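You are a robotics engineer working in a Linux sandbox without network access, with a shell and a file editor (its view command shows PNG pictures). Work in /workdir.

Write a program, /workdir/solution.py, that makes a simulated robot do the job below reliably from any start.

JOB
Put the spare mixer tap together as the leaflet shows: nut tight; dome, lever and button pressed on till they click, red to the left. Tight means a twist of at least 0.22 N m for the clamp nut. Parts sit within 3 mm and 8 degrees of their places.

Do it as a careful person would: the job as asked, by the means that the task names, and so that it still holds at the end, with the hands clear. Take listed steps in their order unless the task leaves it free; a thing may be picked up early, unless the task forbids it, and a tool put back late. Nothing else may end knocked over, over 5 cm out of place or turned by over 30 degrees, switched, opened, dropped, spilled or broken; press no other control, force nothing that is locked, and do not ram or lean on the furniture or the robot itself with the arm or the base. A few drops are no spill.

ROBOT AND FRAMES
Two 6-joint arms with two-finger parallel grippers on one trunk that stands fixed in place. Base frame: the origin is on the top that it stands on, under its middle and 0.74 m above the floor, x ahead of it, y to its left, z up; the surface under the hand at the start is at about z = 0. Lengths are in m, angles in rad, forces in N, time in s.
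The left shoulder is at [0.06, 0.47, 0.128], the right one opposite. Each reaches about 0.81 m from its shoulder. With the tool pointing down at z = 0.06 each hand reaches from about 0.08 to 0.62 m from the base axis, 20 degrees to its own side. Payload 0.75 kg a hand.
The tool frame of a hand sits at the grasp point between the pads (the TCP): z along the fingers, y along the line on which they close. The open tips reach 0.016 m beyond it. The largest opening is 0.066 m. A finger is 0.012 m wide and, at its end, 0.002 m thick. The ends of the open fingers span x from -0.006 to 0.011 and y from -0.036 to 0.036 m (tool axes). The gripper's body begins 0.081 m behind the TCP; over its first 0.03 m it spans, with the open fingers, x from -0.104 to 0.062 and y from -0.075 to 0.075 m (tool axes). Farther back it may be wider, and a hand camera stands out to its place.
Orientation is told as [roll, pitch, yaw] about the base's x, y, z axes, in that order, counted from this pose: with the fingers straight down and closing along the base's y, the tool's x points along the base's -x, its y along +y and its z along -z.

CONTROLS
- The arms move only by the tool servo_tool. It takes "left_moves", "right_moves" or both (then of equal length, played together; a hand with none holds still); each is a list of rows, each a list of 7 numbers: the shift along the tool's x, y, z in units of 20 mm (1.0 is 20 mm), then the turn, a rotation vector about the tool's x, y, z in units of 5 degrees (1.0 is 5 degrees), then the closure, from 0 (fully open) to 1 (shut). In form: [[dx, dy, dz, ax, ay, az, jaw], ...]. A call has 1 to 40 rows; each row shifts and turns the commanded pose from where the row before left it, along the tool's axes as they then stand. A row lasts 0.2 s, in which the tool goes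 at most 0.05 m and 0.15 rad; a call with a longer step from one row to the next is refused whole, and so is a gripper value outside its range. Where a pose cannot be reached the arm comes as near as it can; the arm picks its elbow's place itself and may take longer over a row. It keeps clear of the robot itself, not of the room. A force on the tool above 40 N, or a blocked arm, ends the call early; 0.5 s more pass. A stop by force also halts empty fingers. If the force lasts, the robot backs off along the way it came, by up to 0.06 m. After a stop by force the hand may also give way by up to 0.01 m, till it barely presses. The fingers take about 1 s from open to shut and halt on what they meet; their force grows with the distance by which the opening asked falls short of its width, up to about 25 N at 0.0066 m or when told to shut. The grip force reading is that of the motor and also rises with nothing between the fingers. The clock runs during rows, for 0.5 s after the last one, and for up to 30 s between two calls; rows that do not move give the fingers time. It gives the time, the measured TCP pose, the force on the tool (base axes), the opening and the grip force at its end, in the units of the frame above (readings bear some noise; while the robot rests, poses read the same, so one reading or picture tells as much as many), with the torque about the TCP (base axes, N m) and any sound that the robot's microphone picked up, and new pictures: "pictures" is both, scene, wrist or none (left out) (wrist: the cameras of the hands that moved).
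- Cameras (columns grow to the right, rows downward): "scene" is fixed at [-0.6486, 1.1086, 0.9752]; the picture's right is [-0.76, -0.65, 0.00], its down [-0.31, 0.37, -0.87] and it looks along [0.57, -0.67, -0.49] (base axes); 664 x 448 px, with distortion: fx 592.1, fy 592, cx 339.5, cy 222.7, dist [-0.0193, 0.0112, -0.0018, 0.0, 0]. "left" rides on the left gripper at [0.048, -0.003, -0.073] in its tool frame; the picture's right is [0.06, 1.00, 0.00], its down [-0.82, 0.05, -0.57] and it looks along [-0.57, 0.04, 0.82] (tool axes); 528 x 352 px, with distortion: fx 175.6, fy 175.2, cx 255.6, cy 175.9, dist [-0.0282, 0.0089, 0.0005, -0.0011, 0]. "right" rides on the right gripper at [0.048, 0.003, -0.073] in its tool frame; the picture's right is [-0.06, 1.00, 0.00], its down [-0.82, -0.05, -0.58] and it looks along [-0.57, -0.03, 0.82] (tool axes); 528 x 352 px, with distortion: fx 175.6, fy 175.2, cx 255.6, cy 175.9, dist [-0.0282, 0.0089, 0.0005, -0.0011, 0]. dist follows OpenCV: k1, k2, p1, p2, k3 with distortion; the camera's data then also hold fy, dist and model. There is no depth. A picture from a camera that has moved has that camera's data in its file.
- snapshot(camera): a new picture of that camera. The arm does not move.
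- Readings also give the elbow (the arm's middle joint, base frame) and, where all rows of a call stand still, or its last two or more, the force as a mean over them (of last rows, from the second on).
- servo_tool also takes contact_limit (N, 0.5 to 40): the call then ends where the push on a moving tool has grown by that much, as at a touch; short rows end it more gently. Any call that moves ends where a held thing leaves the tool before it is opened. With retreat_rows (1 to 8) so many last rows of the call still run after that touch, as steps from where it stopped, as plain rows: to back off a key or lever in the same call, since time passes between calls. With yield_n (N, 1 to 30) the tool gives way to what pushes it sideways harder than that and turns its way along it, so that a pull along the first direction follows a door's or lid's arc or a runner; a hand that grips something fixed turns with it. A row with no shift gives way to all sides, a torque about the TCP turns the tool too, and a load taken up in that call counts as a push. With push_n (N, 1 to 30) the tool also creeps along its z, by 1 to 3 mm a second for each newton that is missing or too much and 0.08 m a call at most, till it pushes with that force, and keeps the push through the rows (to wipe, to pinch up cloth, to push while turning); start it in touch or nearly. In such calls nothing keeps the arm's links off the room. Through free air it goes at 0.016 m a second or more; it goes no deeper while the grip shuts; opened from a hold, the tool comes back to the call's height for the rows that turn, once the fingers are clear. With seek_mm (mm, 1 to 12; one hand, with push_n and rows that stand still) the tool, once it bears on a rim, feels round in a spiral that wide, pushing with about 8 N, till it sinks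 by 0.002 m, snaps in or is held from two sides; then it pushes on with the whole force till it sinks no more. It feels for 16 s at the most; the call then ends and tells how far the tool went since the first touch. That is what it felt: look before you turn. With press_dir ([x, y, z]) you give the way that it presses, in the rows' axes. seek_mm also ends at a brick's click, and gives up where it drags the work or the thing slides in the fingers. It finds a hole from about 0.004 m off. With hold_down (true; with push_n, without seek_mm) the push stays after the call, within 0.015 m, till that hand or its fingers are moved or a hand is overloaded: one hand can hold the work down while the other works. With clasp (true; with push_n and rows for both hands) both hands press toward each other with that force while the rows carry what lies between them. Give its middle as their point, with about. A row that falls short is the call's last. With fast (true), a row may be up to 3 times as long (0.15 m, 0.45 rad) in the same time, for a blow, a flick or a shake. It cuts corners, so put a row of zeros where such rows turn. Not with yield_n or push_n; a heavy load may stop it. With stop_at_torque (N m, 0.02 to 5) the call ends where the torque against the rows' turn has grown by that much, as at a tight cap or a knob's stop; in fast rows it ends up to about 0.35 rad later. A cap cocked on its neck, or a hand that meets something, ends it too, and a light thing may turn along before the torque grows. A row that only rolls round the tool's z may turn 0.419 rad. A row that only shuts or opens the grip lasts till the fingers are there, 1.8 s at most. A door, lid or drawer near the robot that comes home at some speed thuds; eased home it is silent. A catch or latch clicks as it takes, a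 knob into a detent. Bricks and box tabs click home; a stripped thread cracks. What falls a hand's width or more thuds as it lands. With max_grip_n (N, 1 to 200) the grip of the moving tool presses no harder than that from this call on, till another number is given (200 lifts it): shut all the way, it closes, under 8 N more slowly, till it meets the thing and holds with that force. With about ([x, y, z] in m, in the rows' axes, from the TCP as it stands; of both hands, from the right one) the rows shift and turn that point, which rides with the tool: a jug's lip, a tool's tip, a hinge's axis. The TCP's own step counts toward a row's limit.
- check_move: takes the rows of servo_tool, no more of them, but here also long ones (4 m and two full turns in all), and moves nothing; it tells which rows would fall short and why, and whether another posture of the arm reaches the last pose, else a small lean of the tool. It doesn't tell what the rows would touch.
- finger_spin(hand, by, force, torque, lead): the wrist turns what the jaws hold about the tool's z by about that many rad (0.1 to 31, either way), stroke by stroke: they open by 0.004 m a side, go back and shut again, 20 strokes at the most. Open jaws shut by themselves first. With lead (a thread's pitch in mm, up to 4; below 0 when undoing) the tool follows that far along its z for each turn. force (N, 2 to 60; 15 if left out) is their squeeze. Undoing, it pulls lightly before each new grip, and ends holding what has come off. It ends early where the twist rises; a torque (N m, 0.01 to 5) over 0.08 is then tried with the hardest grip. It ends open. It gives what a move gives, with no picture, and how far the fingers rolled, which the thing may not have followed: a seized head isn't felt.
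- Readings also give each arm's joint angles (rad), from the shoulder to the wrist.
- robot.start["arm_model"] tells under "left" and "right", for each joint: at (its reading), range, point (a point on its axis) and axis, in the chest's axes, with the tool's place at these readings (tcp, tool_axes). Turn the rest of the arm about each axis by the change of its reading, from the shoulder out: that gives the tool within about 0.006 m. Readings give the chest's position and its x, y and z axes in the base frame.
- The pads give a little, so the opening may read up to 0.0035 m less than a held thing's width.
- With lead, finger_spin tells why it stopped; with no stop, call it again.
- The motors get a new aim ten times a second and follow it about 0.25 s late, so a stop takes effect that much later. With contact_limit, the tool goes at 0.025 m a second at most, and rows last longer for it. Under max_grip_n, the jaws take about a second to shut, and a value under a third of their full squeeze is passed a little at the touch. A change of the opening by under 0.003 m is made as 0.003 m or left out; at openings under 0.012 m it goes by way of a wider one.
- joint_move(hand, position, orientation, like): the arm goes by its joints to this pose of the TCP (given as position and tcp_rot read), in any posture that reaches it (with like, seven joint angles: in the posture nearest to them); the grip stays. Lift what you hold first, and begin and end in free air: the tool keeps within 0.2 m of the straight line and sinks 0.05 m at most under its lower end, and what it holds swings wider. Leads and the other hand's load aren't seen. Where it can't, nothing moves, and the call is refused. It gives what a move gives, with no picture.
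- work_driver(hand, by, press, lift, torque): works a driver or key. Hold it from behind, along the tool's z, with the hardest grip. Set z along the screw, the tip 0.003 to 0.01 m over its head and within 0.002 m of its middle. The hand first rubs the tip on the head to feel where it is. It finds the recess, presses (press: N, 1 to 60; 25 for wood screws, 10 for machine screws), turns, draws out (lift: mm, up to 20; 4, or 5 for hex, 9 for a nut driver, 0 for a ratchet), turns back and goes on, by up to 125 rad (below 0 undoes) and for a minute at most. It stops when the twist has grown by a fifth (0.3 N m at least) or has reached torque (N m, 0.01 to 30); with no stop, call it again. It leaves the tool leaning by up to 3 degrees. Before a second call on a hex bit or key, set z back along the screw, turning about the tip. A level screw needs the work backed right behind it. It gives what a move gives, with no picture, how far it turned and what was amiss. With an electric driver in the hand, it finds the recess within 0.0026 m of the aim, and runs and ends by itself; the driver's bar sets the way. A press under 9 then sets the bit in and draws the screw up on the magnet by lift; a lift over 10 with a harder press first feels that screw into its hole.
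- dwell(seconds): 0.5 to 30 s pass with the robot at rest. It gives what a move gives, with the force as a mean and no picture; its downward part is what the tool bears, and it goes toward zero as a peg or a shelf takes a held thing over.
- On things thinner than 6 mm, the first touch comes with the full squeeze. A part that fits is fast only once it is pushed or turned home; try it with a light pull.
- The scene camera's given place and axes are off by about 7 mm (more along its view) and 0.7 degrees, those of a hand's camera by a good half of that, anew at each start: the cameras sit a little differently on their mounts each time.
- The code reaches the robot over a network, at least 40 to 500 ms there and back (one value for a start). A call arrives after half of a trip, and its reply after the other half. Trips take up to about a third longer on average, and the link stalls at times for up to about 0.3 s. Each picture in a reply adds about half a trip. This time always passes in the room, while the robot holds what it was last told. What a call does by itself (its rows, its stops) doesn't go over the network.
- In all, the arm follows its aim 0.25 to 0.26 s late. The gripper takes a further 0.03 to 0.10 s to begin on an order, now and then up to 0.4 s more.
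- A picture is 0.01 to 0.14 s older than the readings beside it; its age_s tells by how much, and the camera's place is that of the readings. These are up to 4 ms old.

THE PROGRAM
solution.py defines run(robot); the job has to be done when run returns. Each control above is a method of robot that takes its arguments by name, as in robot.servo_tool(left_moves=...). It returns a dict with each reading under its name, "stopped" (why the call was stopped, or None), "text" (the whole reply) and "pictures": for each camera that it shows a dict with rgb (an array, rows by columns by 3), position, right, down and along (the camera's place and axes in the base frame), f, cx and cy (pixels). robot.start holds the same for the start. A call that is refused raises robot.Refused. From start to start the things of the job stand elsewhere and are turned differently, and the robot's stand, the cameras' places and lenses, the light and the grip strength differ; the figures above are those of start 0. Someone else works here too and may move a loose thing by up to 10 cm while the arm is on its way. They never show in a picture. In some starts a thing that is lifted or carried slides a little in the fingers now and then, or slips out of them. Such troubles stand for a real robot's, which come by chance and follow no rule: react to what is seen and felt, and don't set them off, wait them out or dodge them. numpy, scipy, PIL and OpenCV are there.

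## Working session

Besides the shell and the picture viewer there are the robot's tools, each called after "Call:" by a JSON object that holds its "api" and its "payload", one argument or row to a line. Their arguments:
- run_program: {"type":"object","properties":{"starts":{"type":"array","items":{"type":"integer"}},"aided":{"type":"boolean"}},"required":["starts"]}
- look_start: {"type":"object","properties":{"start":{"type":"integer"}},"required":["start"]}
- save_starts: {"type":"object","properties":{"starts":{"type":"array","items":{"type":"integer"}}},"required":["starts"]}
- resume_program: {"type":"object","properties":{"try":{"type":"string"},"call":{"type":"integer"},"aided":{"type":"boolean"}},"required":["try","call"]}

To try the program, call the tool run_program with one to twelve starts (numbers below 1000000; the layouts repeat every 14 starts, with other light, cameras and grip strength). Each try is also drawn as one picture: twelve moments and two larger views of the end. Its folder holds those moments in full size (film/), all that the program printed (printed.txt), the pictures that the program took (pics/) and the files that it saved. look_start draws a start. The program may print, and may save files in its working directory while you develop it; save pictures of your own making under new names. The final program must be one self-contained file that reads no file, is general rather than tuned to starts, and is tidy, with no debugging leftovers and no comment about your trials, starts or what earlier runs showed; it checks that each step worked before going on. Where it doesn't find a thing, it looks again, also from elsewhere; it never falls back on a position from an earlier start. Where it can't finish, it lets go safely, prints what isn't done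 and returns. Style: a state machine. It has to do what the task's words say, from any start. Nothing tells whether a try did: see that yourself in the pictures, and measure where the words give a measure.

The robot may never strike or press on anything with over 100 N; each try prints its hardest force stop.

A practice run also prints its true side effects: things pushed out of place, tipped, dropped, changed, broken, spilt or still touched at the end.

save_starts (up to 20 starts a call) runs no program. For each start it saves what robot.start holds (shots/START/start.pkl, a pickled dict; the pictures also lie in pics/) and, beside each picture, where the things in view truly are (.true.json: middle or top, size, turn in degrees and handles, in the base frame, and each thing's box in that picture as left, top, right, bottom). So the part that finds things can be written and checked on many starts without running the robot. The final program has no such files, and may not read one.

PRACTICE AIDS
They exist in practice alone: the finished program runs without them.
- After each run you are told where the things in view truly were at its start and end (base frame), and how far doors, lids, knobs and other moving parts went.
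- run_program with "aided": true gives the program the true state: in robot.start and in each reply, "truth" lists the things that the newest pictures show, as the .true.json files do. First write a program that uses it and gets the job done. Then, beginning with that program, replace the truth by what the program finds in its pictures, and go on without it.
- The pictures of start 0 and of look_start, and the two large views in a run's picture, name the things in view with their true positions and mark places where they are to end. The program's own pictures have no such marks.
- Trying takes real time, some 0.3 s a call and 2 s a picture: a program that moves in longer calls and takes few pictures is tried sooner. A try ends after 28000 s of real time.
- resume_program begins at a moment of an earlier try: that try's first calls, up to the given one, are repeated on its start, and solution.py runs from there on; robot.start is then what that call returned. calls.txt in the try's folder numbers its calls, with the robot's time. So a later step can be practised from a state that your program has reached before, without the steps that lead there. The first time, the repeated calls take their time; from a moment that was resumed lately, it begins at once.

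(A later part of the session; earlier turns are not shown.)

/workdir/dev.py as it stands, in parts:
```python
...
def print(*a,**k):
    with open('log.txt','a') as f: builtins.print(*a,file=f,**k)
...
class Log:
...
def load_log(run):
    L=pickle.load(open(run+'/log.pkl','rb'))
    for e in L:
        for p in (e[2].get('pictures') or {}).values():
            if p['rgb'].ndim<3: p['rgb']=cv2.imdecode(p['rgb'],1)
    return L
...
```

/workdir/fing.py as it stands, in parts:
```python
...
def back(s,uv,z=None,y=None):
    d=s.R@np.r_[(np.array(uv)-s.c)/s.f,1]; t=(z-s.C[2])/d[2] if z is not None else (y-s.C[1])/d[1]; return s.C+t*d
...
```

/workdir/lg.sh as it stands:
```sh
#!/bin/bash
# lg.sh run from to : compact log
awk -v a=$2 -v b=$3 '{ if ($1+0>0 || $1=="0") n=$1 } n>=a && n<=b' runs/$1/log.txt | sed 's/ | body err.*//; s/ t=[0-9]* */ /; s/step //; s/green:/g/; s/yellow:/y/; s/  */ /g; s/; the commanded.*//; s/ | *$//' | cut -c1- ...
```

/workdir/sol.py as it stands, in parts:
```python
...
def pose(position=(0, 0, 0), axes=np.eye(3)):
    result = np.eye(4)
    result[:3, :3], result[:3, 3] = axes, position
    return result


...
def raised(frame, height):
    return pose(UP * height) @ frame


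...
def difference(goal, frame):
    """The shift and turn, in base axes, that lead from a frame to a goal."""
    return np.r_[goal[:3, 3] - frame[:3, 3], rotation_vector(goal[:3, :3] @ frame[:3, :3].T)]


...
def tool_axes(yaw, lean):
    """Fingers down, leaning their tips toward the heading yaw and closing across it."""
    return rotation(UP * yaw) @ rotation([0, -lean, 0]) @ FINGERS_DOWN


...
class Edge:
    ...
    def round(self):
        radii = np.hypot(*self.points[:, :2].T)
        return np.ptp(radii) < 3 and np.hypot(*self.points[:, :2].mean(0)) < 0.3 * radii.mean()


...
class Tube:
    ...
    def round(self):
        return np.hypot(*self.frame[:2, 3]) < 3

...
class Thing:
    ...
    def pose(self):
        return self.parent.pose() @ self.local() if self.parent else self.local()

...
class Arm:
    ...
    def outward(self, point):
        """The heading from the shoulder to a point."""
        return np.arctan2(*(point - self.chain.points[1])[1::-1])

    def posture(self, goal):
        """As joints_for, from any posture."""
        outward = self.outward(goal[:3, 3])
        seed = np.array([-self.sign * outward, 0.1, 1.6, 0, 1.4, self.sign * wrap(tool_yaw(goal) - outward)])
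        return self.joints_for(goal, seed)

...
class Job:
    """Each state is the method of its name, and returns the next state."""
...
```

```bash
cd /workdir && cat src/d_belief.py src/f_track.py src/g_search.py; cat x5.py; cat dev.py; cat build.sh; cat b2.py
```

```text
# ---------------------------------------------------------------- what is believed

class Belief:
    """Mean and covariance of all errors: those of the arms and of the things' places."""

    SIZE = 84

    def __init__(self):
        self.mean, self.cov, self.used = np.zeros(self.SIZE), np.zeros((self.SIZE, self.SIZE)), 0

    def add(self, sigmas):
        slot = slice(self.used, self.used + len(sigmas))
        self.used = slot.stop
        self.reset(slot, sigmas)
        return slot

    def save(self):
        return self.mean.copy(), self.cov.copy()

    def restore(self, saved):
        self.mean, self.cov = saved[0].copy(), saved[1].copy()

    def reset(self, slot, sigmas):
        self.mean[slot] = self.cov[slot] = self.cov[:, slot] = 0
        self.loosen(slot, sigmas)

    def loosen(self, slot, sigmas):
        self.cov[slot, slot] += np.diag(np.square(sigmas))

    def fade(self, slot, keep, sigmas):
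        self.mean[slot] *= keep
        self.cov[slot] *= keep
        self.cov[:, slot] *= keep
        self.loosen(slot, np.sqrt(1 - keep ** 2) * np.array(sigmas))

    def gain(self, jacobian, information):
        spread = self.cov @ jacobian.T
        return spread @ np.linalg.inv(np.eye(len(jacobian)) + information @ jacobian @ spread)

    def narrow(self, jacobian, information):
        self.cov -= self.gain(jacobian, information) @ information @ jacobian @ self.cov
        self.cov = (self.cov + self.cov.T) / 2

    def measure(self, jacobian, surprise, sigmas):
        information = np.diag(1 / np.square(sigmas))
        self.mean += self.gain(jacobian, information) @ information @ surprise
        self.narrow(jacobian, information)


def doubt(across, height=None, tilt=0.0, yaw=0.0):
    """Standard deviations of a pose."""
    return np.array([across, across, across if height is None else height, tilt, tilt, yaw])


class Thing:
    """Something with a shape that lies on the table, or rides on a hand or on another thing."""

    def __init__(self, belief, name, shape, score):
        self.belief, self.name, self.shape = belief, name, shape
        self.score = score      # the least match that counts as a sighting
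        self.slot = belief.add(np.zeros(6))
        self.parent = self.base = None

    @property
    def known(self):
        return self.base is not None

    def put(self, base, sigmas, parent=None):
        self.base, self.parent = base, parent
        self.belief.reset(self.slot, sigmas)

    def forget(self):
        self.put(None, np.zeros(6))

    def loosen(self, sigmas):
        self.belief.loosen(self.slot, sigmas)

    def local(self):
        return self.base @ nudge(self.belief.mean[self.slot])

    def pose(self):
        return self.parent.pose() @ self.local() if self.parent else self.local()

    def jacobian(self):
        result = self.parent.jacobian() if self.parent else np.zeros((6, Belief.SIZE))
        result[:, self.slot] += twist_map(self.pose())
        return result

    def hand_over(self, parent, sigmas):
        """Lets the thing ride on another parent from where it is now."""
        frame, jacobian = self.pose(), self.jacobian()
        if parent:
            jacobian = jacobian - parent.jacobian()
        change = np.eye(Belief.SIZE)
        change[self.slot] = np.linalg.solve(twist_map(frame), jacobian)
        self.belief.cov = change @ self.belief.cov @ change.T
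        self.belief.mean[self.slot] = 0
        self.base, self.parent = inverse(parent.pose()) @ frame if parent else frame, parent
        self.loosen(sigmas)


# ---------------------------------------------------------------- following outlines

class Outline:
    """A thing's edges as a picture should show them, and how they move when the thing does."""

    def __init__(self, thing, shot, others):
        camera, frame = shot.hand.camera(), thing.pose()
        to_camera = inverse(camera) @ frame
        points, tangents, looks, number = thing.shape.outline(inverse(to_camera)[:3, 3])
        self.possible = len(points)
        near = placed(to_camera, points)
        spots = shot.pixels(near)
        seen = shot.shows(spots) & (near[:, 2] > 25)
        for other in others:
            if other is not thing and other.known and other.shape.tubes and seen.any():
                to_other = inverse(other.pose())
                inside, eye = placed(to_other @ frame, points), placed(to_other, camera[:3, 3])
                for tube in other.shape.tubes:
                    seen &= ~tube.hides(inside, eye, 0.5 if other.parent is not thing.parent else -0.2)
        self.points, self.spots, self.looks, self.number = points[seen], spots[seen], looks[seen], number[seen]
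        self.tangents = tangents[seen]
        slopes = np.stack([shot.pixels(near[seen] + 0.01 * axis) - self.spots for axis in to_camera[:3, :3].T], 1) / 0.01
        self.inward = unit(np.einsum("nk,nki->ni", self.tangents, slopes))[:, ::-1] * [1, -1]
        pull = np.einsum("nki,ni->nk", slopes, self.inward)
        self.motion = np.c_[pull, np.cross(self.points, pull)]
        self.jacobian = np.linalg.solve(twist_map(frame), thing.jacobian() - shot.hand.camera_jacobian())


def normal_equations(motion, offsets, weights, number):
    """Least squares in which each edge may lie a little to one side as a whole."""
    information, pull = motion.T @ (motion * weights[:, None]), motion.T @ (weights * offsets)
    for edge in np.unique(number):
        w = weights * (number == edge)
        common, total = motion.T @ w, w.sum() + 1 / 0.25 ** 2
        information -= np.outer(common, common) / total
        pull -= common * (w @ offsets) / total
    return information, pull


def track(thing, shot, others, least):
    """Fits a thing's outline to a picture.  Returns the share of it that was found, or None if it is out of view.

    The belief takes the fit over only if that share is at least the given one."""
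    belief = thing.belief
    prior = belief.mean.copy()
    for turn, width in enumerate((1.8, 1.3, 1.0)):
        outline = Outline(thing, shot, others)
        if len(outline.spots) < 14:
            belief.mean = prior
            return None
        motion, jacobian = outline.motion, outline.jacobian
        covariance = jacobian @ belief.cov @ jacobian.T
        spread = np.sqrt(np.maximum(((motion @ covariance) * motion).sum(1), 0)).max() if turn == 0 else 0
        profiles = shot.profiles(outline.spots, outline.inward, outline.looks, int(min(3 * spread + 4, 45)))
        step = best_guess(profiles, motion, covariance) if spread > 0.7 else np.zeros(6)
        offsets, strength = nearest_peaks(profiles, motion @ step, width)
        drift = jacobian @ (prior - belief.mean)
        for _ in range(3):
            found = strength ** 2 / (strength ** 2 + 5.0 ** 2) / (1 + ((offsets - motion @ step) / (0.55 * width)) ** 2) ** 2
            information, pull = normal_equations(motion, offsets, found / 0.45 ** 2, outline.number)
            change = belief.gain(jacobian, information) @ (pull - information @ drift)
            step = drift + jacobian @ change
        belief.mean = prior + change
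    share = np.mean((strength > 3) & (np.abs(offsets - motion @ step) < 0.8))
    if share >= least:
        belief.narrow(jacobian, information)
    else:
        belief.mean = prior
    return share


def follow(thing, shot, others, least, slips):
    """Tracks a thing where it should be and, if it fits badly, as if it had slipped a little or a lot."""
    belief = thing.belief
    before = belief.save()
    share = track(thing, shot, others, least)
    best = belief.save()
    for slip, enough in zip(slips, (0.8, least + 0.05)):
        if share is None or share >= enough:
            break
        belief.restore(before)
        thing.loosen(slip)
        needed = max(share, least) + 0.1
        loose = track(thing, shot, others, needed) or 0
        if loose >= needed:
            share, best = loose, belief.save()
    belief.restore(best)
    return share


def calibrate(shot):
    """Finds how the camera sits on its hand from the outline of the open fingers."""
    hand, belief = shot.hand, shot.hand.belief
    edges = [line(a, b, "dark") for corners in finger_corners(hand.opening) for a, b in zip(corners, corners[1:])]
    points, tangents = np.vstack([e.points for e in edges]), np.vstack([e.tangents for e in edges])
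    shade = np.log(np.minimum(shot.image.max(2), 110) + 10)

    def project():
        to_camera = inverse(hand.mount())
        spots = shot.pixels(placed(to_camera, points))
        slopes = np.stack([shot.pixels(placed(to_camera, points + 0.01 * axis)) - spots for axis in np.eye(3)], 1) / 0.01
        return spots, slopes, unit(np.einsum("nk,nki->ni", tangents, slopes))[:, ::-1] * [1, -1]

    prior = belief.mean.copy()
    shift = belief.mean[hand.mounting][:3]
    for span in (14, 3):
        spots, slopes, inward = project()
        grid = np.stack(np.meshgrid(*[np.linspace(-span, span, 17)] * 3), -1).reshape(-1, 3)
        moved = spots - np.einsum("gk,nki->gni", grid, slopes)
        contrast = np.clip(sample(shade, moved - 2 * inward) - sample(shade, moved + 2 * inward), 0, 0.7)
        shift += grid[contrast.mean(1).argmax()]
    jacobian = np.eye(Belief.SIZE)[hand.mounting]
    for width in (2.0, 1.2, 1.0):
        spots, slopes, inward = project()
        pull = -np.einsum("nki,ni->nk", slopes, inward)
        motion = np.c_[pull, np.cross(points - hand.mount()[:3, 3], pull)]
        offsets, strength = nearest_peaks(shot.profiles(spots, inward, ["dark"] * len(spots), 4), 0 * spots[:, 0], width)
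        weights = (strength > 5) / (1 + (offsets / (0.55 * width)) ** 2) ** 2 / 0.6 ** 2
        information = motion.T @ (motion * weights[:, None])
        surprise = motion.T @ (weights * offsets) - information @ jacobian @ (prior - belief.mean)
        belief.mean = prior + belief.gain(jacobian, information) @ surprise
    belief.narrow(jacobian, information)




# ---------------------------------------------------------------- searching a picture

def match(shape, shot, frame, shifts):
    """How well a picture shows a shape at a frame, for each of some small shifts of it."""
    back = inverse(shot.hand.camera())
    to_camera = back @ frame
    eye, shifts = inverse(to_camera)[:3, 3], np.float32(shifts @ back[:3, :3].T)[:, None]
    points, _, looks, number = shape.visible(shape.paints, eye)
    spots = shot.pixels(np.float32(placed(to_camera, points)) + shifts)
    paints = [sample(shot.evidence(looks[number == k][0]), spots[:, number == k]).mean(1) for k in np.unique(number)]
    score = 0.5 * sum(paints) / len(shape.paints) + np.zeros(len(shifts))
    if shape.edges:
        points, tangents, _, _ = shape.outline(eye)
        near = placed(to_camera, points)
        along = shot.pixels(placed(to_camera, points + 0.01 * tangents)) - shot.pixels(near)
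        angles = 2 * np.arctan2(along[:, 1], along[:, 0])
        grain = sample(shot.grain, shot.pixels(np.float32(near) + shifts))
        score += (grain[..., 0] @ np.cos(angles) + grain[..., 1] @ np.sin(angles)) / max(len(points), 1)
    return score


def key_seen(shot, frame):
    """From -1 to 1, whether a cartridge in this pose shows its key; 0 if that side is turned away."""
    to_camera = inverse(shot.hand.camera()) @ frame
    eye = inverse(to_camera)[:3, 3]
    if -eye[1] < 0.4 * np.linalg.norm(eye):
        return 0.0
    strips = [[(x, -18.5, z) for z in range(18, 35, 2)] for x in (-2, -1, 0, 1, 2)]
    return sample(shot.evidence("grey white glare"), shot.pixels(placed(to_camera, strips))).mean(1).max()


def square(half, count):
    """Level shifts on a grid."""
    steps = np.linspace(-half, half, count)
    return np.stack(np.meshgrid(steps, steps, [0]), -1).reshape(-1, 3)


def search(shape, shot, floor, middle, radius):
    """The best few scores and poses of a shape that stands upright within a radius of a point.

    floor gives the heights at which it would stand."""
    core, back = shape.core(), inverse(shot.hand.camera())
    step, slack = (2.5, 2.0) if core.edges else (12.5, 50.0)
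    cell = square((50 - step) / 2, int(50 / step))
    rings = int(radius / 50 + 0.5)
    places, scores = [], []
    for centre in square(50 * rings, 2 * rings + 1) + middle * [1, 1, 0]:
        near = placed(back, centre + cell)
        if np.hypot(*(centre - middle)[:2]) < radius + 35 and shot.shows(shot.pixels(near)).any() and near[:, 2].min() > 60:
            places.append(centre + cell + UP * floor(centre + cell)[:, None])
            scores.append(match(core, shot, pose(places[-1].mean(0)), places[-1] - places[-1].mean(0)))
    if not places:
        return []
    places, scores, found = np.vstack(places), np.concatenate(scores), []
    yaws = np.arange(0, 2 * np.pi, 0.06) if len(core.edges) < len(shape.edges) else np.zeros(1)
    while len(found) < 3 and scores.max() > (0.3 if core.edges else 0.1):
        place = places[scores.argmax()]
        scores[np.linalg.norm(places - place, axis=1) < 25 + 2 * slack] = 0
        turns, shifts = yaws, square(slack, 3 if core.edges else 11)
        for _ in range(3):
            table = np.array([match(shape, shot, pose(place) @ turned(yaw), shifts) for yaw in turns])
            best, shift = np.unravel_index(table.argmax(), table.shape)
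            place, yaw = place + shifts[shift], turns[best]
            spacing = shifts[1, 1] - shifts[0, 1] + shifts[1, 0] - shifts[0, 0]
            turns, shifts = yaw + np.diff(turns[:2]).sum() * np.linspace(-1, 1, min(len(turns), 5)), square(spacing, 5)
        found.append((table.max(), pose(place) @ turned(yaw)))
    return sorted(found, key=lambda item: -item[0])


def sight(thing, shot, frame, sigmas):
    """Takes a thing to stand at a frame, as near as a search of this picture tells."""
    thing.put(frame, doubt(60, 0, 0, 0.5) + sigmas)
    relative = np.linalg.solve(twist_map(frame), thing.jacobian() - shot.hand.camera_jacobian())
    ray = unit(placed(inverse(frame), shot.hand.camera()[:3, 3]))
    across = 3.0 if thing.shape.tubes else 8.0
    thing.belief.measure(np.vstack([(np.eye(3) - np.outer(ray, ray)) @ relative[:3], relative[5]]), np.zeros(4),
                         [across, across, across, 0.06])


# ---- dev tracing
RESUME=None
def trace(job,robot):
    g=globals()
    def p(*a): print(len(robot.log)-1+robot.first,f"t={robot.last.get('time_s',0):.0f}",*a)
    def truth(t):
        c=[u for u in robot.last.get('truth',[]) if SH.get(u['name']) is (BODY if t is job.tap else t.shape)]
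        if not c or not t.known: return ''
        u=min(c,key=lambda u:np.linalg.norm(np.array(u['centre'])*1e3-t.pose()[:3,3]))
        if 'yaw' not in u: return ''
        e=difference(t.pose(),truth_pose(u))*DEG
        return '%s err %s y%.0f true z%.0f tilt%s'%(t.name.split()[-1],e[:3].round(1),e[5],u['foot_top_z'][0]*1e3,u.get('tilt'))
    shares={}
    f0=g['follow']
    def follow(thing,*a):
        q=f0(thing,*a)
        if q is not None: shares[thing.name.split()[0 if 'tray' in thing.name else -1]]=round(float(q),2)
        return q
    g['follow']=follow
    u0=Bench.update
    def update(b,shot):
        shares.clear(); r=u0(b,shot); t=job.piece; rel=''
        if t.known and job.tap.known and np.hypot(*(t.pose()-job.tap.pose())[:2,3])<20:
            e=inverse(job.tap.pose())@t.pose(); rel='ON %s y%.1f t%.1f'%(e[:3,3].round(1),np.degrees(yaw_of(e)),np.degrees(tilt_of(e)))
        p('look',shot.hand.side[0],' '.join(f'{k}:{v}' for k,v in shares.items()),rel,'|',truth(t),'|',truth(job.tap) if rel else '')
        cv2.imwrite(f'o_{len(robot.log)-1+robot.first:03d}.jpg',draw(shot,b.things),[1,80]); return r
    Bench.update=update
    s0=g['search']
    def search(shape,*a):
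        r=s0(shape,*a); p('search',[(round(float(s),2),*map(int,f[:2,3]),int(np.degrees(yaw_of(f)))) for s,f in r]); return r
    g['search']=search
    o0=Bench.spot_on_tap
    def spot_on_tap(b,*a):
        r=o0(b,*a); p('ON TAP? %.2f'%r,b.piece.local()[:3,3] if b.piece.known else ''); return r
    Bench.spot_on_tap=spot_on_tap
    k0=g['key_seen']
    def key_seen(*a):
        r=k0(*a)
        if r: p('key %.2f'%r)
        return r
    g['key_seen']=key_seen
    m0=Hand.move
    def move(h,*goals,**k):
        r=m0(h,*goals,**k)
        if k.get('onward'):
            e=difference(h.pose(),goals[-1]); o=heading(h.outward(h.pose()[:3,3])); F=np.array(robot.last[h.side+'_force'])
            p('   step z%.1f e[%.1f %.1f %.1f] lead %.1f op %.1f F[%.0f %.0f]'%(job.lowest(h.pose()),e[:3]@o,e[:3]@np.cross(UP,o),e[2],h.lead(),h.opening,F@o,F[2]),'lean %.0f roll %.0f'%(np.degrees(np.arccos(-h.pose()[2,2])),np.degrees(wrap(tool_yaw(h.pose())-h.outward(h.pose()[:3,3])))),np.round(robot.last[h.side+'_ft_torque'][2],2) if 'stop_at_torque' in k else '')
        return r
    Hand.move=move
    g0=Hand.grip
    def grip(h,*a):
        g0(h,*a); p('grip',a,'->',h.opening)
    Hand.grip=grip
    while job.state is not State.DONE and not (STOP and STOP(job)):
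        p('==',job.part.name,job.state.name); _P(open(f'ck_{len(robot.log)-1+robot.first:03d}.pkl','wb')).dump(job)
        job.step()
    p('== END waiting',len(job.waiting))
STOP=None
def run(robot):
    robot=Log(robot)
    try: trace(restore(RESUME,robot) if RESUME else Job(robot),robot)
    except Exception: print(traceback.format_exc()); builtins.print(traceback.format_exc()[-300:])
    finally: robot.save()
# ---- dev harness
import pickle,time,os,traceback,builtins
def print(*a,**k):
    with open('log.txt','a') as f: builtins.print(*a,file=f,**k)
if not os.getcwd().startswith('/workdir/runs'): print=builtins.print
np.set_printoptions(precision=2,suppress=True,linewidth=220)
SH={'tap body':BODY,'base seal':SEAL,'chrome plinth':PLINTH,'bearing ring':RING,'swivel spout':SPOUT,'tap cartridge':CARTRIDGE,'clamp nut':NUT,'chrome dome':DOME,'tap lever':LEVER,'index button':BUTTON,'green tray':tray('green'),'yellow tray':tray('yellow')}
OFF={'swivel spout':62.5,'tap lever':32.5,'tap cartridge':1.5}
def truth_pose(t):
    return pose((t['centre'][0]*1e3,t['centre'][1]*1e3,t['foot_top_z'][0]*1e3))@turned(np.radians(t['yaw']))@pose((0,OFF.get(t['name'],0),0))
def extra(r): return [l for l in r['text'].split('\n') if not l.startswith(('time_s','left_','right_','chest','stops so far'))and 'joints allow' not in l and l.strip()]
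class Log:
    def __init__(s,robot):
        s._r=robot; s.start=robot.start; s.Refused=robot.Refused; s.log=[('start',{},s.pack(robot.start),None)]; s.note=None; s.last=robot.start
    def pack(s,r):
        r=dict(r); r['pictures']={c:{**p,'rgb':cv2.imencode('.png',p['rgb'])[1]} for c,p in (r.get('pictures') or {}).items() if c!='scene'}; return r
    def __getattr__(s,n):
        f=getattr(s._r,n)
        def g(**k):
            r=f(**k); s.log.append((n,k,s.pack(r),s.note)); s.last=r
            if extra(r): print('   >>',len(s.log)-1,n,extra(r))
            return r
        return g
    def save(s): pickle.dump(s.log,open('log.pkl','wb'))
def load_log(run):
    L=pickle.load(open(run+'/log.pkl','rb'))
    for e in L:
        for p in (e[2].get('pictures') or {}).values():
            if p['rgb'].ndim<3: p['rgb']=cv2.imdecode(p['rgb'],1)
    return L
def draw(shot,things,k=2):
    im=cv2.resize(shot.rgb[...,::-1],None,fx=k,fy=k,interpolation=cv2.INTER_CUBIC)
    for t in things:
        if t.known:
            for u in Outline(t,shot,things).spots: cv2.circle(im,(int((u[0]+.5)*k*16),int((u[1]+.5)*k*16)),6*k,(255,0,255),-1,cv2.LINE_AA,4)
    return im
def truth_things(B,truth,sig=.4):
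    order=['green tray','yellow tray','tap body']; things=[]
    for t in sorted(truth,key=lambda t:order.index(t['name']) if t['name'] in order else 9):
        if t['name'] in SH and 'yaw' in t:
            th=Thing(B,t['name'],SH[t['name']],0); th.put(truth_pose(t),doubt(sig if t['name'] not in OFF else 1,.1,.001,.006)); things.append(th)
    return things
DEG=np.array([1,1,1,57.3,57.3,57.3])
class _P(pickle.Pickler):
    def persistent_id(s,o):
        if isinstance(o,Log): return ('robot',)
        if isinstance(o,Enum): return ('enum',type(o).__name__,o.name)
        if isinstance(o,type) and globals().get(o.__name__) is o and o.__module__==Log.__module__: return ('g',o.__name__)
        if isinstance(o,Shape):
            for k,v in globals().items():
                if v is o: return ('g',k)
        if type(o).__name__=='Part':
            return ('part',[i for i,p in enumerate(PARTS) if p is o][0])
class _U(pickle.Unpickler):
    def persistent_load(s,k):
        return s.robot if k[0]=='robot' else globals()[k[1]][k[2]] if k[0]=='enum' else PARTS[k[1]] if k[0]=='part' else globals()[k[1]]
def checkpoint(job,robot,what=''):
    n=len(robot.log)-1+robot.first; _P(open(f'ck_{n:03d}.pkl','wb')).dump(job); print('CHECKPOINT',n,what)
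def restore(path,robot):
    u=_U(open(path,'rb')); u.robot=robot; robot.first=int(path.split('_')[-1][:-4]); return u.load()
Log.first=0
#!/bin/bash
# build.sh [extra files]: sol.py = library, solution.py = library + extras
cat /workdir/src/*.py > /workdir/sol.py
cat /workdir/sol.py "$@" > /workdir/solution.py
"""re-track the held piece at the looks of SET with the present shapes; errors against truth, relative to the tap"""
import sys,re,glob
from sol import *
exec(open('dev.py').read())
class RR:
    first=0
def cases(runs,name):
    for d in sum([sorted(glob.glob(f'runs/{a}_start*')) for a in runs],[]):
        lines=open(d+'/log.txt').read().split('\n'); first=int(lines[0].split()[0]); L=None
        for i,l in enumerate(lines):
            m=re.match(r'(\d+) t=\d+ == (.*) SET$',l)
            if m and name in m.group(2):
                looks=[]
                for k in lines[i+1:]:
                    if '==' in k or len(looks)==3: break
                    if ' look ' in k: looks.append(int(k.split()[0]))
                L=L or load_log(d)
                yield d,int(m.group(1)),[L[k-first][2] for k in looks]
def evaluate(C,shape=None,show=None):
    out=[];sh=[]
    for d,ck,replies in C:
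        job=restore(f'{d}/ck_{ck:03d}.pkl',RR()); h=job.hand; p=job.piece
        if shape: p.shape=shape
        p.loosen(doubt(2,2,.04,.02)); job.tap.loosen(doubt(1,0,0,.01))
        for r in replies:
            h.read(r); s=Shot(h,r['pictures'][h.side]); job.bench.update(s)
            sv=p.belief.save(); q=track(p,s,job.bench.things,9); p.belief.restore(sv)
            T=[t for t in r['truth'] if 'yaw' in t]; b=[t for t in T if t['name']=='tap body']
            c=[t for t in T if SH.get(t['name']) is job.part.shape]
            if not b or not c: continue
            u=min(c,key=lambda u:np.linalg.norm(np.array(u['centre'])*1e3-p.pose()[:3,3]))
            tp=truth_pose(u); mid=u['centre'][2]*1e3-job.part.height/2
            e=(p.pose()[:3,3]-tp[:3,3])-(job.tap.pose()[:3,3]-truth_pose(b[0])[:3,3]); e[2]+=tp[2,3]-mid if job.part.shape in (RING,SEAL,PLINTH,NUT,DOME) else 0
            a=unit(h.camera()[:3,2]*[1,1,0]); n=p.pose()[:3,2]
            out.append((e@a,e@np.cross(UP,a),e[2],57*n@a,u['tilt'])); sh.append(q)
        if show is not None: show.append(draw(s,job.bench.things,3))
    out=np.array(out); return f'n{len(out)} mean{out.mean(0)} sd{out.std(0)} share {np.mean(sh):.2f}'
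```

```bash
cd /workdir && grep -h "out of reach" runs/060_start*/log.txt | cut -c1-420 | head -8; cat > probe.py <<'EOF'

def run(robot):
    robot=Log(robot); job=Job(robot); h=job.hands[0]
    def rows_for(goals):
        rows,last=[],h.command
        for g in goals:
            step=difference(g,last); back=last[:3,:3].T
            rows.append(np.r_[back@step[:3]/20,np.degrees(back@step[3:])/5,0].tolist()); last=g
        return rows
    for x,y in ((200,373),(166,350)):
      for yaw in range(-180,180,30):
        out=h.outward(np.array([x,y,0.]))
        g=pose((x,y,25),tool_axes(out+np.radians(yaw),0))
        j=h.posture(g)
        mid=pose((x,y,170),tool_axes(out+np.radians(yaw)/2,0))
        r=robot._r.check_move(left_moves=rows_for([mid,raised(g,145),g]))
        builtins.print(x,y,yaw,None if j is None else j.round(2),list(r.keys()) if yaw==-180 else '',r['text'][:330].replace('\n',' | '))
    builtins.print(robot.start['arm_model']['left']['range'])
EOF
./build.sh dev.py probe.py
```

```text
   >> 558 servo_tool ["left hand out of reach, approached as far as the arm can: row 4 (row 4: the arm would meet the robot's body; short by 0.008 m and 0.0 rad)"]
   >> 560 servo_tool ["left hand out of reach, approached as far as the arm can: row 1 (row 1: the arm would meet the robot's body; short by 0.005 m and 0.017 rad)"]
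   >> 561 servo_tool ["left hand out of reach, approached as far as the arm can: row 1 (row 1: the arm would meet the robot's body; short by 0.005 m and 0.017 rad)"]
   >> 562 servo_tool ["left hand out of reach, approached as far as the arm can: row 1 (row 1: the arm would meet the robot's body; short by 0.006 m and 0.017 rad)"]
   >> 563 servo_tool ["left hand out of reach, approached as far as the arm can: row 1 (row 1: the arm would meet the robot's body; short by 0.005 m and 0.017 rad)"]
   >> 564 servo_tool ["left hand out of reach, approached as far as the arm can: row 1 (row 1: the arm would meet the robot's body; short by 0.005 m and 0.017 rad)"]
   >> 565 servo_tool ["left hand out of reach, approached as far as the arm can: row 1 (row 1: the arm would meet the robot's body; short by 0.006 m and 0.017 rad)"]
   >> 572 servo_tool ['left hand out of reach, approached as far as the arm can: row 4 (row 4: joint 5 at its end (1 is at the shoulder); short by 0.021 m and 0.017 rad)']
```

Call:
{"api": "run_program", "payload": {
  "starts": [14],
  "aided": true
}}

```text
start 14: the program ran to its end; ended at 1 s after 24 calls; force stops 0; side effects: none; picture: runs/061_start14/film.png
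truly, at the start (base frame, m): tap body middle [0.352, -0.004, 0.054], turned -153.0 degrees; base seal middle [0.241, 0.176, 0.014], turned -89.0 degrees; chrome plinth middle [0.249, -0.229, 0.009], turned -91.0 degrees; bearing ring middle [0.329, 0.177, 0.015], turned -89.0 degrees; swivel spout middle [0.36, 0.266, 0.033], turned -89.0 degrees; bearing ring middle [0.417, 0.179, 0.015], turned -89.0 degrees; tap cartridge middle [0.422, -0.32, 0.036], turned -91.0 degrees; clamp nut middle [0.337, -0.23, 0.012], turned -91.0 degrees; chrome dome middle [0.425, -0.232, 0.015], turned -91.0 degrees; tap lever middle [0.288, -0.318, 0.018], turned -91.0 degrees; index button middle [0.2, 0.373, 0.006], turned -87.0 degrees; green tray middle [0.328, 0.221, 0.013], turned -89.0 degrees; yellow tray middle [0.336, -0.274, 0.006], turned -91.0 degrees; tap leaflet middle [0.607, 0.014, 0.133], turned -90.0 degrees
truly, at the end (base frame, m): tap body middle [0.352, -0.004, 0.054], turned -153.0 degrees; base seal middle [0.241, 0.176, 0.014], turned -89.0 degrees; chrome plinth middle [0.249, -0.229, 0.009], turned -91.0 degrees; bearing ring middle [0.329, 0.177, 0.015], turned -89.0 degrees; swivel spout middle [0.36, 0.266, 0.033], turned -89.0 degrees; bearing ring middle [0.417, 0.179, 0.015], turned -89.0 degrees; tap cartridge middle [0.422, -0.32, 0.036], turned -91.0 degrees; clamp nut middle [0.337, -0.23, 0.012], turned -91.0 degrees; chrome dome middle [0.425, -0.232, 0.015], turned -91.0 degrees; tap lever middle [0.288, -0.318, 0.018], turned -91.0 degrees; index button middle [0.2, 0.373, 0.006], turned -87.0 degrees; green tray middle [0.328, 0.221, 0.013], turned -89.0 degrees; yellow tray middle [0.336, -0.274, 0.006], turned -91.0 degrees;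 tap leaflet middle [0.607, 0.014, 0.133], turned -90.0 degrees
d 0.0 rad; no clear posture reaches the last pose from here; it does with the tool turned by [0.244, -0.087, 0.0] rad about the base axes)
166 350 -120 [ 0.85 -0.4   2.71 -0.    0.83 -2.09]  left hand would fall short: row 3 (row 3: the arm would meet the robot's body; short by 0.044 m and 0.0 rad; no clear posture reaches the last pose from here; it does with the tool turned by [0.506, 0.105, 0.0] rad about the base axes)
166 350 -90 [ 0.85 -0.4   2.71 -0.    0.83 -1.57]  left hand would fall short: row 3 (row 3: the arm would meet the robot's body; short by 0.045 m and 0.0 rad; no clear posture reaches the last pose from here; it does with the tool turned by [0.192, 0.175, 0.0] rad about the base axes)
166 350 -60 [ 0.85 -0.4   2.71 -0.    0.83 -1.05]  left hand would fall short: row 3 (row 3: the arm would meet the robot's body; short by 0.043 m and 0.0 rad; no clear posture reaches the last pose from here; it does with the tool turned by [0.175, 0.489, 0.0] rad about the base axes)
166 350 -30 [ 0.85 -0.4   2.71 -0.    0.83 -0.52]  every row is in reach
166 350 0 [ 0.85 -0.4   2.71 -0.    0.83 -0.  ]  every row is in reach
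166 350 30 [ 0.85 -0.4   2.71  0.    0.83  0.52]  left hand would fall short: row 3 (row 3: the arm would meet the robot's body; short by 0.014 m and 0.0 rad; no clear posture reaches the last pose from here; it does with the tool turned by [-0.122, 0.227, 0.0] rad about the base axes)
166 350 60 [ 0.85 -0.4   2.71  0.    0.83  1.05]  left hand would fall short: row 3 (row 3: the arm would meet the robot's body; short by 0.046 m and 0.0 rad; no clear posture reaches the last pose from here; it does with the tool turned by [0.297, 0.436, 0.0] rad about the base axes)
166 350 90 [ 0.85 -0.4   2.71  0.    0.83  1.57]  left hand would fall short: row 3 (row 3: the arm would meet the robot's body; short by 0.044 m and 0.0 rad; no clear posture reaches the last pose from here; it does with the tool turned by [0.192, 0.175, 0.0] rad about the base axes)
166 350 120 [ 0.85 -0.4   2.71  0.    0.83  2.09]  left hand would fall short: row 3 (row 3: the arm would meet the robot's body; short by 0.04 m and 0.0 rad; no clear posture reaches the last pose from here; it does with the tool turned by [0.227, 0.122, 0.0] rad about the base axes)
166 350 150 [ 0.85 -0.4   2.71  0.    0.83  2.62]  every row is in reach
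[[-3.05433, 3.05433], [-1.81514, 1.22173], [0.0, 0.0], [0.03491, 3.10669], [-3.05433, 3.05433], [-1.8326, 2.19911], [-3.05433, 3.05433]]
```

```bash
cd /workdir && cut -c1-260 runs/061_start14/printed.txt | head -16; grep -n "index button" runs/060_start14/log.txt | head; ./lg.sh 060_start14 548 562 200
```

```text
200 373 -180 None ['stopped', 'text', 'left hand would fall short', 'truth', 'pictures'] left hand would fall short: row 2, 3 (row 2: joint 6 at its end (1 is at the shoulder); short by 0.001 m and 0.087 rad; no clear posture reaches the last pose from here; i
200 373 -150 [ 0.61 -0.36  2.68 -0.    0.82 -2.62]  every row is in reach
200 373 -120 [ 0.61 -0.36  2.68 -0.    0.82 -2.09]  left hand would fall short: row 3 (row 3: the arm would meet the robot's body; short by 0.026 m and 0.0 rad; no clear posture reaches the last pose from here; it does with the tool turned by [0.244, 0.105, 0.
200 373 -90 [ 0.61 -0.36  2.68 -0.    0.82 -1.57]  left hand would fall short: row 3 (row 3: the arm would meet the robot's body; short by 0.026 m and 0.0 rad; no clear posture reaches the last pose from here; it does with the tool turned by [0.157, 0.209, 0.0
200 373 -60 [ 0.61 -0.36  2.68 -0.    0.82 -1.05]  left hand would fall short: row 3 (row 3: the arm would meet the robot's body; short by 0.027 m and 0.0 rad; no clear posture reaches the last pose from here; it does with the tool turned by [0.017, 0.262, 0.0
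200 373 -30 [ 0.61 -0.36  2.68 -0.    0.82 -0.52]  every row is in reach
200 373 0 [ 0.61 -0.36  2.68 -0.    0.82 -0.  ]  every row is in reach
200 373 30 [ 0.61 -0.36  2.68  0.    0.82  0.52]  every row is in reach
200 373 60 [ 0.6  -0.36  2.68  0.    0.82  1.05]  left hand would fall short: row 3 (row 3: the arm would meet the robot's body; short by 0.027 m and 0.0 rad; no clear posture reaches the last pose from here; it does with the tool turned by [0.087, 0.244, 0.0]
200 373 90 [ 0.6  -0.36  2.68  0.    0.82  1.57]  left hand would fall short: row 3 (row 3: the arm would meet the robot's body; short by 0.023 m and 0.0 rad; no clear posture reaches the last pose from here; it does with the tool turned by [-0.052, 0.262, 0.0
200 373 120 [ 0.6  -0.36  2.68  0.    0.82  2.09]  left hand would fall short: row 3 (row 3: the arm would meet the robot's body; short by 0.029 m and 0.0 rad; no clear posture reaches the last pose from here; it does with the tool turned by [0.017, 0.262, 0.0
200 373 150 [ 0.6  -0.36  2.68  0.    0.82  2.62]  every row is in reach
166 350 -180 None ['stopped', 'text', 'left hand would fall short', 'truth', 'pictures'] left hand would fall short: row 2, 3 (row 2: joint 6 at its end (1 is at the shoulder); short by 0.001 m and 0.07 rad; no clear posture reaches the last pose from here; it
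166 350 -150 [ 0.85 -0.4   2.71 -0.    0.83 -2.62]  left hand would fall short: row 3 (row 3: the arm would meet the robot's body; short by 0.009 m and 0.0 rad; no clear posture reaches the last pose from here; it does with the tool turned by [0.244, -0.087, 0
166 350 -120 [ 0.85 -0.4   2.71 -0.    0.83 -2.09]  left hand would fall short: row 3 (row 3: the arm would meet the robot's body; short by 0.044 m and 0.0 rad; no clear posture reaches the last pose from here; it does with the tool turned by [0.506, 0.105, 0.
166 350 -90 [ 0.85 -0.4   2.71 -0.    0.83 -1.57]  left hand would fall short: row 3 (row 3: the arm would meet the robot's body; short by 0.045 m and 0.0 rad; no clear posture reaches the last pose from here; it does with the tool turned by [0.192, 0.175, 0.0
479:548 t=988 == index button FIND
484:553 t=999 == index button PICK
503:index button, pick: the fingers do not hold it
504:567 t=1018 == index button RECOVER
506:569 t=1024 == index button FIND
509:571 t=1028 == index button PICK
512:index button, pick: the index button is not seen where it should be
513:573 t=1032 == index button RECOVER
516:575 t=1034 == index button FIND
583:index button, find: the index button is nowhere to be seen
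548 look r g0.95 y1.0 body:0.59 lever:0.69 ON [ -0.1 0.1 123.8] y0.3 t0.1 | lever err [-2.1 3.9 0.1] y1 true z124 tilt0
548 == index button FIND
551 look l g0.98 body:0.59 |
551 search [(0.62, 632, 118, -143), (0.58, 569, 170, -152)]
553 look l g0.95 body:0.58 |
553 search [(1.33, 195, 376, -84), (0.69, 663, 117, -134), (0.55, 587, 169, -131)]
553 == index button PICK
555 look l g0.97 button:0.97 | button err [-3.5 2.9 0.2] y0 true z0 tilt0
557 look l g0.95 button:1.0 | button err [-3.4 2.7 0.3] y0 true z0 tilt0
 >> 558 servo_tool ["left hand out of reach, approached as far as the arm can: row 4 (row 4: the arm would meet the robot's body; short by 0.008 m and 0.0 rad)"]
559 look l g0.89 button:0.97 | button err [-3.4 2.6 0.3] y0 true z0 tilt0
 >> 560 servo_tool ["left hand out of reach, approached as far as the arm can: row 1 (row 1: the arm would meet the robot's body; short by 0.005 m and 0.017 rad)"]
560 z31.6 e[1.5 -0.9 16.9] lead 25.9 op 65.9 F[-3 4] lean 10 roll 39 
 >> 561 servo_tool ["left hand out of reach, approached as far as the arm can: row 1 (row 1: the arm would meet the robot's body; short by 0.005 m and 0.017 rad)"]
561 z31.6 e[1.5 -0.9 26.9] lead 51.5 op 65.9 F[-4 4] lean 10 roll 39 
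 >> 562 servo_tool ["left hand out of reach, approached as far as the arm can: row 1 (row 1: the arm would meet the robot's body; short by 0.006 m and 0.017 rad)"]
562 z31.5 e[1.4 -0.8 26.8] lead 74.4 op 65.9 F[-3 4] lean 10 roll 39 
 >> 563 servo_tool ["left hand out of reach, approached as far as the arm can: row 1 (row 1: the arm would meet the robot's body; short by 0.005 m and 0.017 rad)"]
```

```bash
cd /workdir && grep -n -v " look \|   step\|search\| grip " runs/060_start25/log.txt | cut -c1-170 | sed -n 1,200p | awk 'NR>=8' | grep -v "CARRY\|CHECK\|FASTEN\|== .* SET" | head -70
```

```text
79:base seal, check: it is not down in its place
80:83 t=135 == base seal RECOVER
107:116 t=194 == chrome plinth FIND
112:120 t=201 == chrome plinth PICK
154:167 t=277 == lower bearing ring FIND
157:170 t=284 == lower bearing ring PICK
196:214 t=356 == swivel spout FIND
199:216 t=360 == swivel spout PICK
267:306 t=524 == upper bearing ring FIND
270:309 t=531 == upper bearing ring PICK
315:upper bearing ring, check: it is not down in its place
316:361 t=619 == upper bearing ring RECOVER
333:upper bearing ring, check: it is not down in its place
334:383 t=653 == upper bearing ring RECOVER
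352:406 t=687 == cartridge FIND
355:408 t=691 == cartridge PICK
358:412 t=708 key 0.82
408:470 t=807 == clamp nut FIND
411:472 t=812 == clamp nut PICK
530:   >> 618 servo_tool ['stopped in row 16 (right hand): the torque grew by the amount asked; the commanded pose is now the measured one']
532:   >> 619 servo_tool ['stopped in row 3 (right hand): the torque grew by the amount asked; the commanded pose is now the measured one']
537:624 t=1124 == chrome dome FIND
540:626 t=1129 == chrome dome PICK
580:   >> 673 servo_tool ['heard: snap']
584:677 t=1212 == lever FIND
589:681 t=1220 == lever PICK
594:lever, pick: a place is out of the right hand's reach
595:689 t=1240 == lever RECOVER
597:691 t=1245 == lever FIND
600:694 t=1256 == lever PICK
640:   >> 743 servo_tool ['heard: snap']
644:747 t=1350 == index button FIND
649:752 t=1361 == index button PICK
659:index button, pick: the fingers do not hold it
660:764 t=1386 == index button RECOVER
662:766 t=1392 == index button FIND
665:768 t=1400 == index button PICK
673:   >> 780 servo_tool ['stopped in row 4 (left hand): the force on the tool passed its limit at 40 N (the readings are from after the stop); the commanded pose is now 
681:   >> 787 servo_tool ['heard: thud', 'stopped in row 25 (left hand): the held thing left the tool; the commanded pose is now the measured one']
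682:index button, carry: stopped in row 25 (left hand): the held thing left the tool; the commanded pose is now the measured one
683:787 t=1441 == index button RECOVER
685:789 t=1443 == index button FIND
731:847 t=1584 ON TAP? -0.15 
732:index button, find: the index button is nowhere to be seen
733:847 t=1584 == index button RECOVER
735:849 t=1586 == index button FIND
781:908 t=1730 ON TAP? -0.19 
782:index button, find: the index button is nowhere to be seen
783:908 t=1730 == index button GIVE_UP
784:908 t=1730 == index button CLEAR
786:910 t=1734 == END waiting 1
```

```bash
cd /workdir && python3 - <<'EOF'
from b2 import *
for s in (15,25):
    L=load_log(f'runs/060_start{s}')
    name='swivel spout' if s==15 else 'index button'
    last=None
    for i,e in enumerate(L):
        for t in e[2].get('truth',[]):
            if t['name']==name:
                k=(tuple(np.round(t['centre'],2)),t.get('tilt'))
                if k!=last and (s==15 or i>400): print(s,i,{a:b for a,b in t.items() if a not in('box','name')})
                last=k
EOF
```

```text
15 0 {'centre': [0.371, 0.283, 0.033], 'size': [0.053, 0.178, 0.058], 'yaw': -91.0, 'tilt': 0, 'foot_top_z': [0.004, 0.062]}
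15 173 {'centre': [0.368, 0.282, 0.036], 'size': [0.053, 0.178, 0.058], 'yaw': -91.0, 'tilt': 1, 'foot_top_z': [0.006, 0.066]}
15 174 {'centre': [0.371, 0.283, 0.078], 'size': [0.053, 0.178, 0.058], 'yaw': -91.0, 'tilt': 1, 'foot_top_z': [0.048, 0.107]}
15 176 {'centre': [0.364, 0.163, 0.022], 'size': [0.053, 0.178, 0.058], 'yaw': 93.0, 'tilt': 90, 'foot_top_z': [-0.012, 0.055]}
25 764 {'centre': [0.232, 0.264, 0.01], 'size': [0.024, 0.024, 0.011], 'yaw': -55.0, 'tilt': 0, 'foot_top_z': [0.004, 0.015]}
25 783 {'centre': [0.232, 0.266, 0.01], 'size': [0.024, 0.024, 0.011], 'yaw': -54.0, 'tilt': 0, 'foot_top_z': [0.004, 0.015]}
25 784 {'centre': [0.231, 0.268, 0.014], 'size': [0.024, 0.024, 0.011], 'yaw': -55.0, 'tilt': 1, 'foot_top_z': [0.008, 0.019]}
25 785 {'centre': [0.232, 0.265, 0.055], 'size': [0.024, 0.024, 0.011], 'yaw': -54.0, 'tilt': 0, 'foot_top_z': [0.05, 0.061]}
25 787 {'centre': [0.287, 0.043, 0.006], 'size': [0.024, 0.024, 0.011], 'yaw': 130.0, 'tilt': 180, 'foot_top_z': [0.0, 0.011]}
```

```bash
cd /workdir && cat t10.py | head -30; python3 t10.py 2>&1 | cut -c1-200 | tail -30; ./lg.sh 060_start25 752 787 170
```

```text
from b2 import *
for d in sorted(glob.glob('runs/058_*')+glob.glob('runs/059_*')+glob.glob('runs/060_*')):
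    L=pickle.load(open(d+'/log.pkl','rb')); lines=open(d+'/log.txt').read().split('\n')
    for i,e in enumerate(L):
        if 'left the tool' in str(e[2].get('stopped')):
            side='left' if 'left_moves' in e[1] else 'right'; r=e[2]
            st=[l for l in lines if ' == ' in l and int(l.split()[0])<i][-1]
            g=max(k for k in range(i) if L[k][1].get('max_grip_n')); n=sum(1 for k in range(i) if L[k][1].get('max_grip_n') and L[k][1][('left' if 'left_moves' in L[k][1] else 'right')+'_moves'][-1][6]==1)
            print(d[5:],i,st.split('==')[1],'t',r['time_s'],'since grip %.1f'%(r['time_s']-L[g][2]['time_s']),'grip no',n,r['stopped'][11:17],'of',len(e[1][side+'_moves']),'at',r[side+'_position'],'from',L[g][2][side+'_position'],'op',L[g][2][side+'_grip_width'],L[i-1][2][side+'_grip_width'],r[side+'_grip_width'],r.get('heard'))
058_start0 32  base seal SET t 62.1 since grip 11.8 grip no 1 row 5  of 5 at [0.3293, -0.0258, 0.1448] from [0.2266, 0.1563, 0.0362] op 0.0048 0.0048 0.0 None
058_start5 634  lower bearing ring SET t 1202.5 since grip 17.7 grip no 4 row 6  of 6 at [0.2897, -0.0521, 0.1295] from [0.4319, 0.1875, 0.0283] op 0.0508 0.0508 0.0276 None
059_start5 327  lower bearing ring CARRY t 664.4 since grip 8.3 grip no 8 row 4  of 27 at [0.4252, 0.2038, 0.1409] from [0.4227, 0.2039, 0.0258] op 0.0511 0.0508 0.0175 None
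060_start15 176  swivel spout CARRY t 367.2 since grip 12.3 grip no 4 row 26 of 33 at [0.3232, 0.0619, 0.1868] from [0.4332, 0.2856, 0.0542] op 0.0524 0.0524 0.0 thud
060_start18 196  swivel spout PICK t 382.7 since grip 4.6 grip no 4 row 7  of 8 at [0.3908, 0.2841, 0.1047] from [0.3905, 0.2835, 0.0575] op 0.0524 0.0524 0.0 None
060_start21 85  chrome plinth CARRY t 178.4 since grip 9.8 grip no 2 row 15 of 19 at [0.312, -0.0336, 0.1542] from [0.248, -0.2077, 0.0247] op 0.0533 0.0533 0.0 thud
060_start22 172  swivel spout PICK t 358.3 since grip 4.6 grip no 4 row 6  of 8 at [0.4414, 0.2646, 0.0998] from [0.4405, 0.2645, 0.0549] op 0.0522 0.0522 0.0 None
060_start24 88  chrome plinth CARRY t 158.1 since grip 7.0 grip no 2 row 5  of 20 at [0.2525, -0.223, 0.1566] from [0.251, -0.2283, 0.0256] op 0.0548 0.0548 0.0 None
060_start25 787  index button CARRY t 1440.9 since grip 11.0 grip no 25 row 25 of 34 at [0.3598, 0.0469, 0.1979] from [0.2365, 0.2677, 0.0297] op 0.0223 0.0223 0.0 thud
752 look l g0.98 body:0.78 |
752 search [(1.24, 217, 247, -8), (0.47, 682, 60, -139), (0.39, 600, 120, -136)]
752 == index button PICK
754 look l g1.0 body:0.59 button:0.95 | button err [ 3. -1.6 -0. ] y-0 true z4 tilt0
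756 look l g1.0 body:0.36 button:0.92 | button err [ 3.1 -1.7 0. ] y-0 true z4 tilt0
758 look l g1.0 button:0.95 | button err [ 3. -1.7 0.1] y-0 true z4 tilt0
759 z18.3 e[-0.6 -0.6 -0.1] lead -0.0 op 66.0 F[-1 -1] lean 20 roll -75 
760 z6.8 e[-1.0 -1.6 -1.6] lead -1.5 op 66.0 F[-3 -2] lean 20 roll -75 
761 z6.7 e[-1.5 0.4 -1.7] lead -3.2 op 66.0 F[1 -1] lean 20 roll -75 
762 z7.4 e[0.1 0.7 -1.0] lead -4.2 op 66.0 F[1 -6] lean 20 roll -75 
763 look l g0.79 button:0.84 | button err [ 3. -1.7 0.1] y-0 true z4 tilt0
764 grip (0, 200) -> 10.4
index button, pick: the fingers do not hold it
764 == index button RECOVER
765 grip (24.4,) -> 24.8
766 == index button FIND
768 look l g0.99 |
768 search [(1.26, 235, 263, -59), (0.3, 714, 63, -135), (0.26, 616, 123, -148)]
768 == index button PICK
771 look l g1.0 button:0.95 | button err [ 3.6 -1.1 0.1] y-1 true z4 tilt0
773 look l g1.0 button:0.95 | button err [ 3.5 -1.1 0.1] y-1 true z4 tilt0
775 look l g1.0 button:0.86 | button err [ 3.5 -1.1 0.1] y-0 true z4 tilt0
776 z17.7 e[-1.5 -0.9 -0.7] lead -2.0 op 66.0 F[-5 -3] lean 20 roll -129 
777 z12.2 e[1.5 -0.4 3.8] lead 1.9 op 66.0 F[-8 5] lean 20 roll -128 
778 z11.9 e[1.4 -0.5 3.5] lead 5.4 op 65.9 F[-2 18] lean 20 roll -128 
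779 z11.8 e[1.4 -0.5 3.4] lead 8.8 op 66.0 F[-2 27] lean 20 roll -128 
 >> 780 servo_tool ['stopped in row 4 (left hand): the force on the tool passed its limit at 40 N (the readings are from after the stop)
780 z12.0 e[1.4 -0.5 3.6] lead -0.7 op 66.0 F[5 4] lean 20 roll -128 
781 z11.9 e[1.3 -0.3 3.5] lead 3.5 op 65.7 F[8 13] lean 20 roll -128 
782 look l g0.87 button:0.86 | button err [ 3.5 -1.2 0.1] y-0 true z4 tilt0
783 grip (0, 200) -> 22.3
785 z49.6 e[0.8 -0.8 0.5] lead -2.9 op 22.3 F[3 -1] lean 20 roll -128 
786 look l g0.83 button:0.77 | button err [ 3.4 -1.5 -0.4] y-1 true z50 tilt0
786 == index button CARRY
 >> 787 servo_tool ['heard: thud', 'stopped in row 25 (left hand): the held thing left the tool
index button, carry: stopped in row 25 (left hand): the held thing left the tool
787 == index button RECOVER
```

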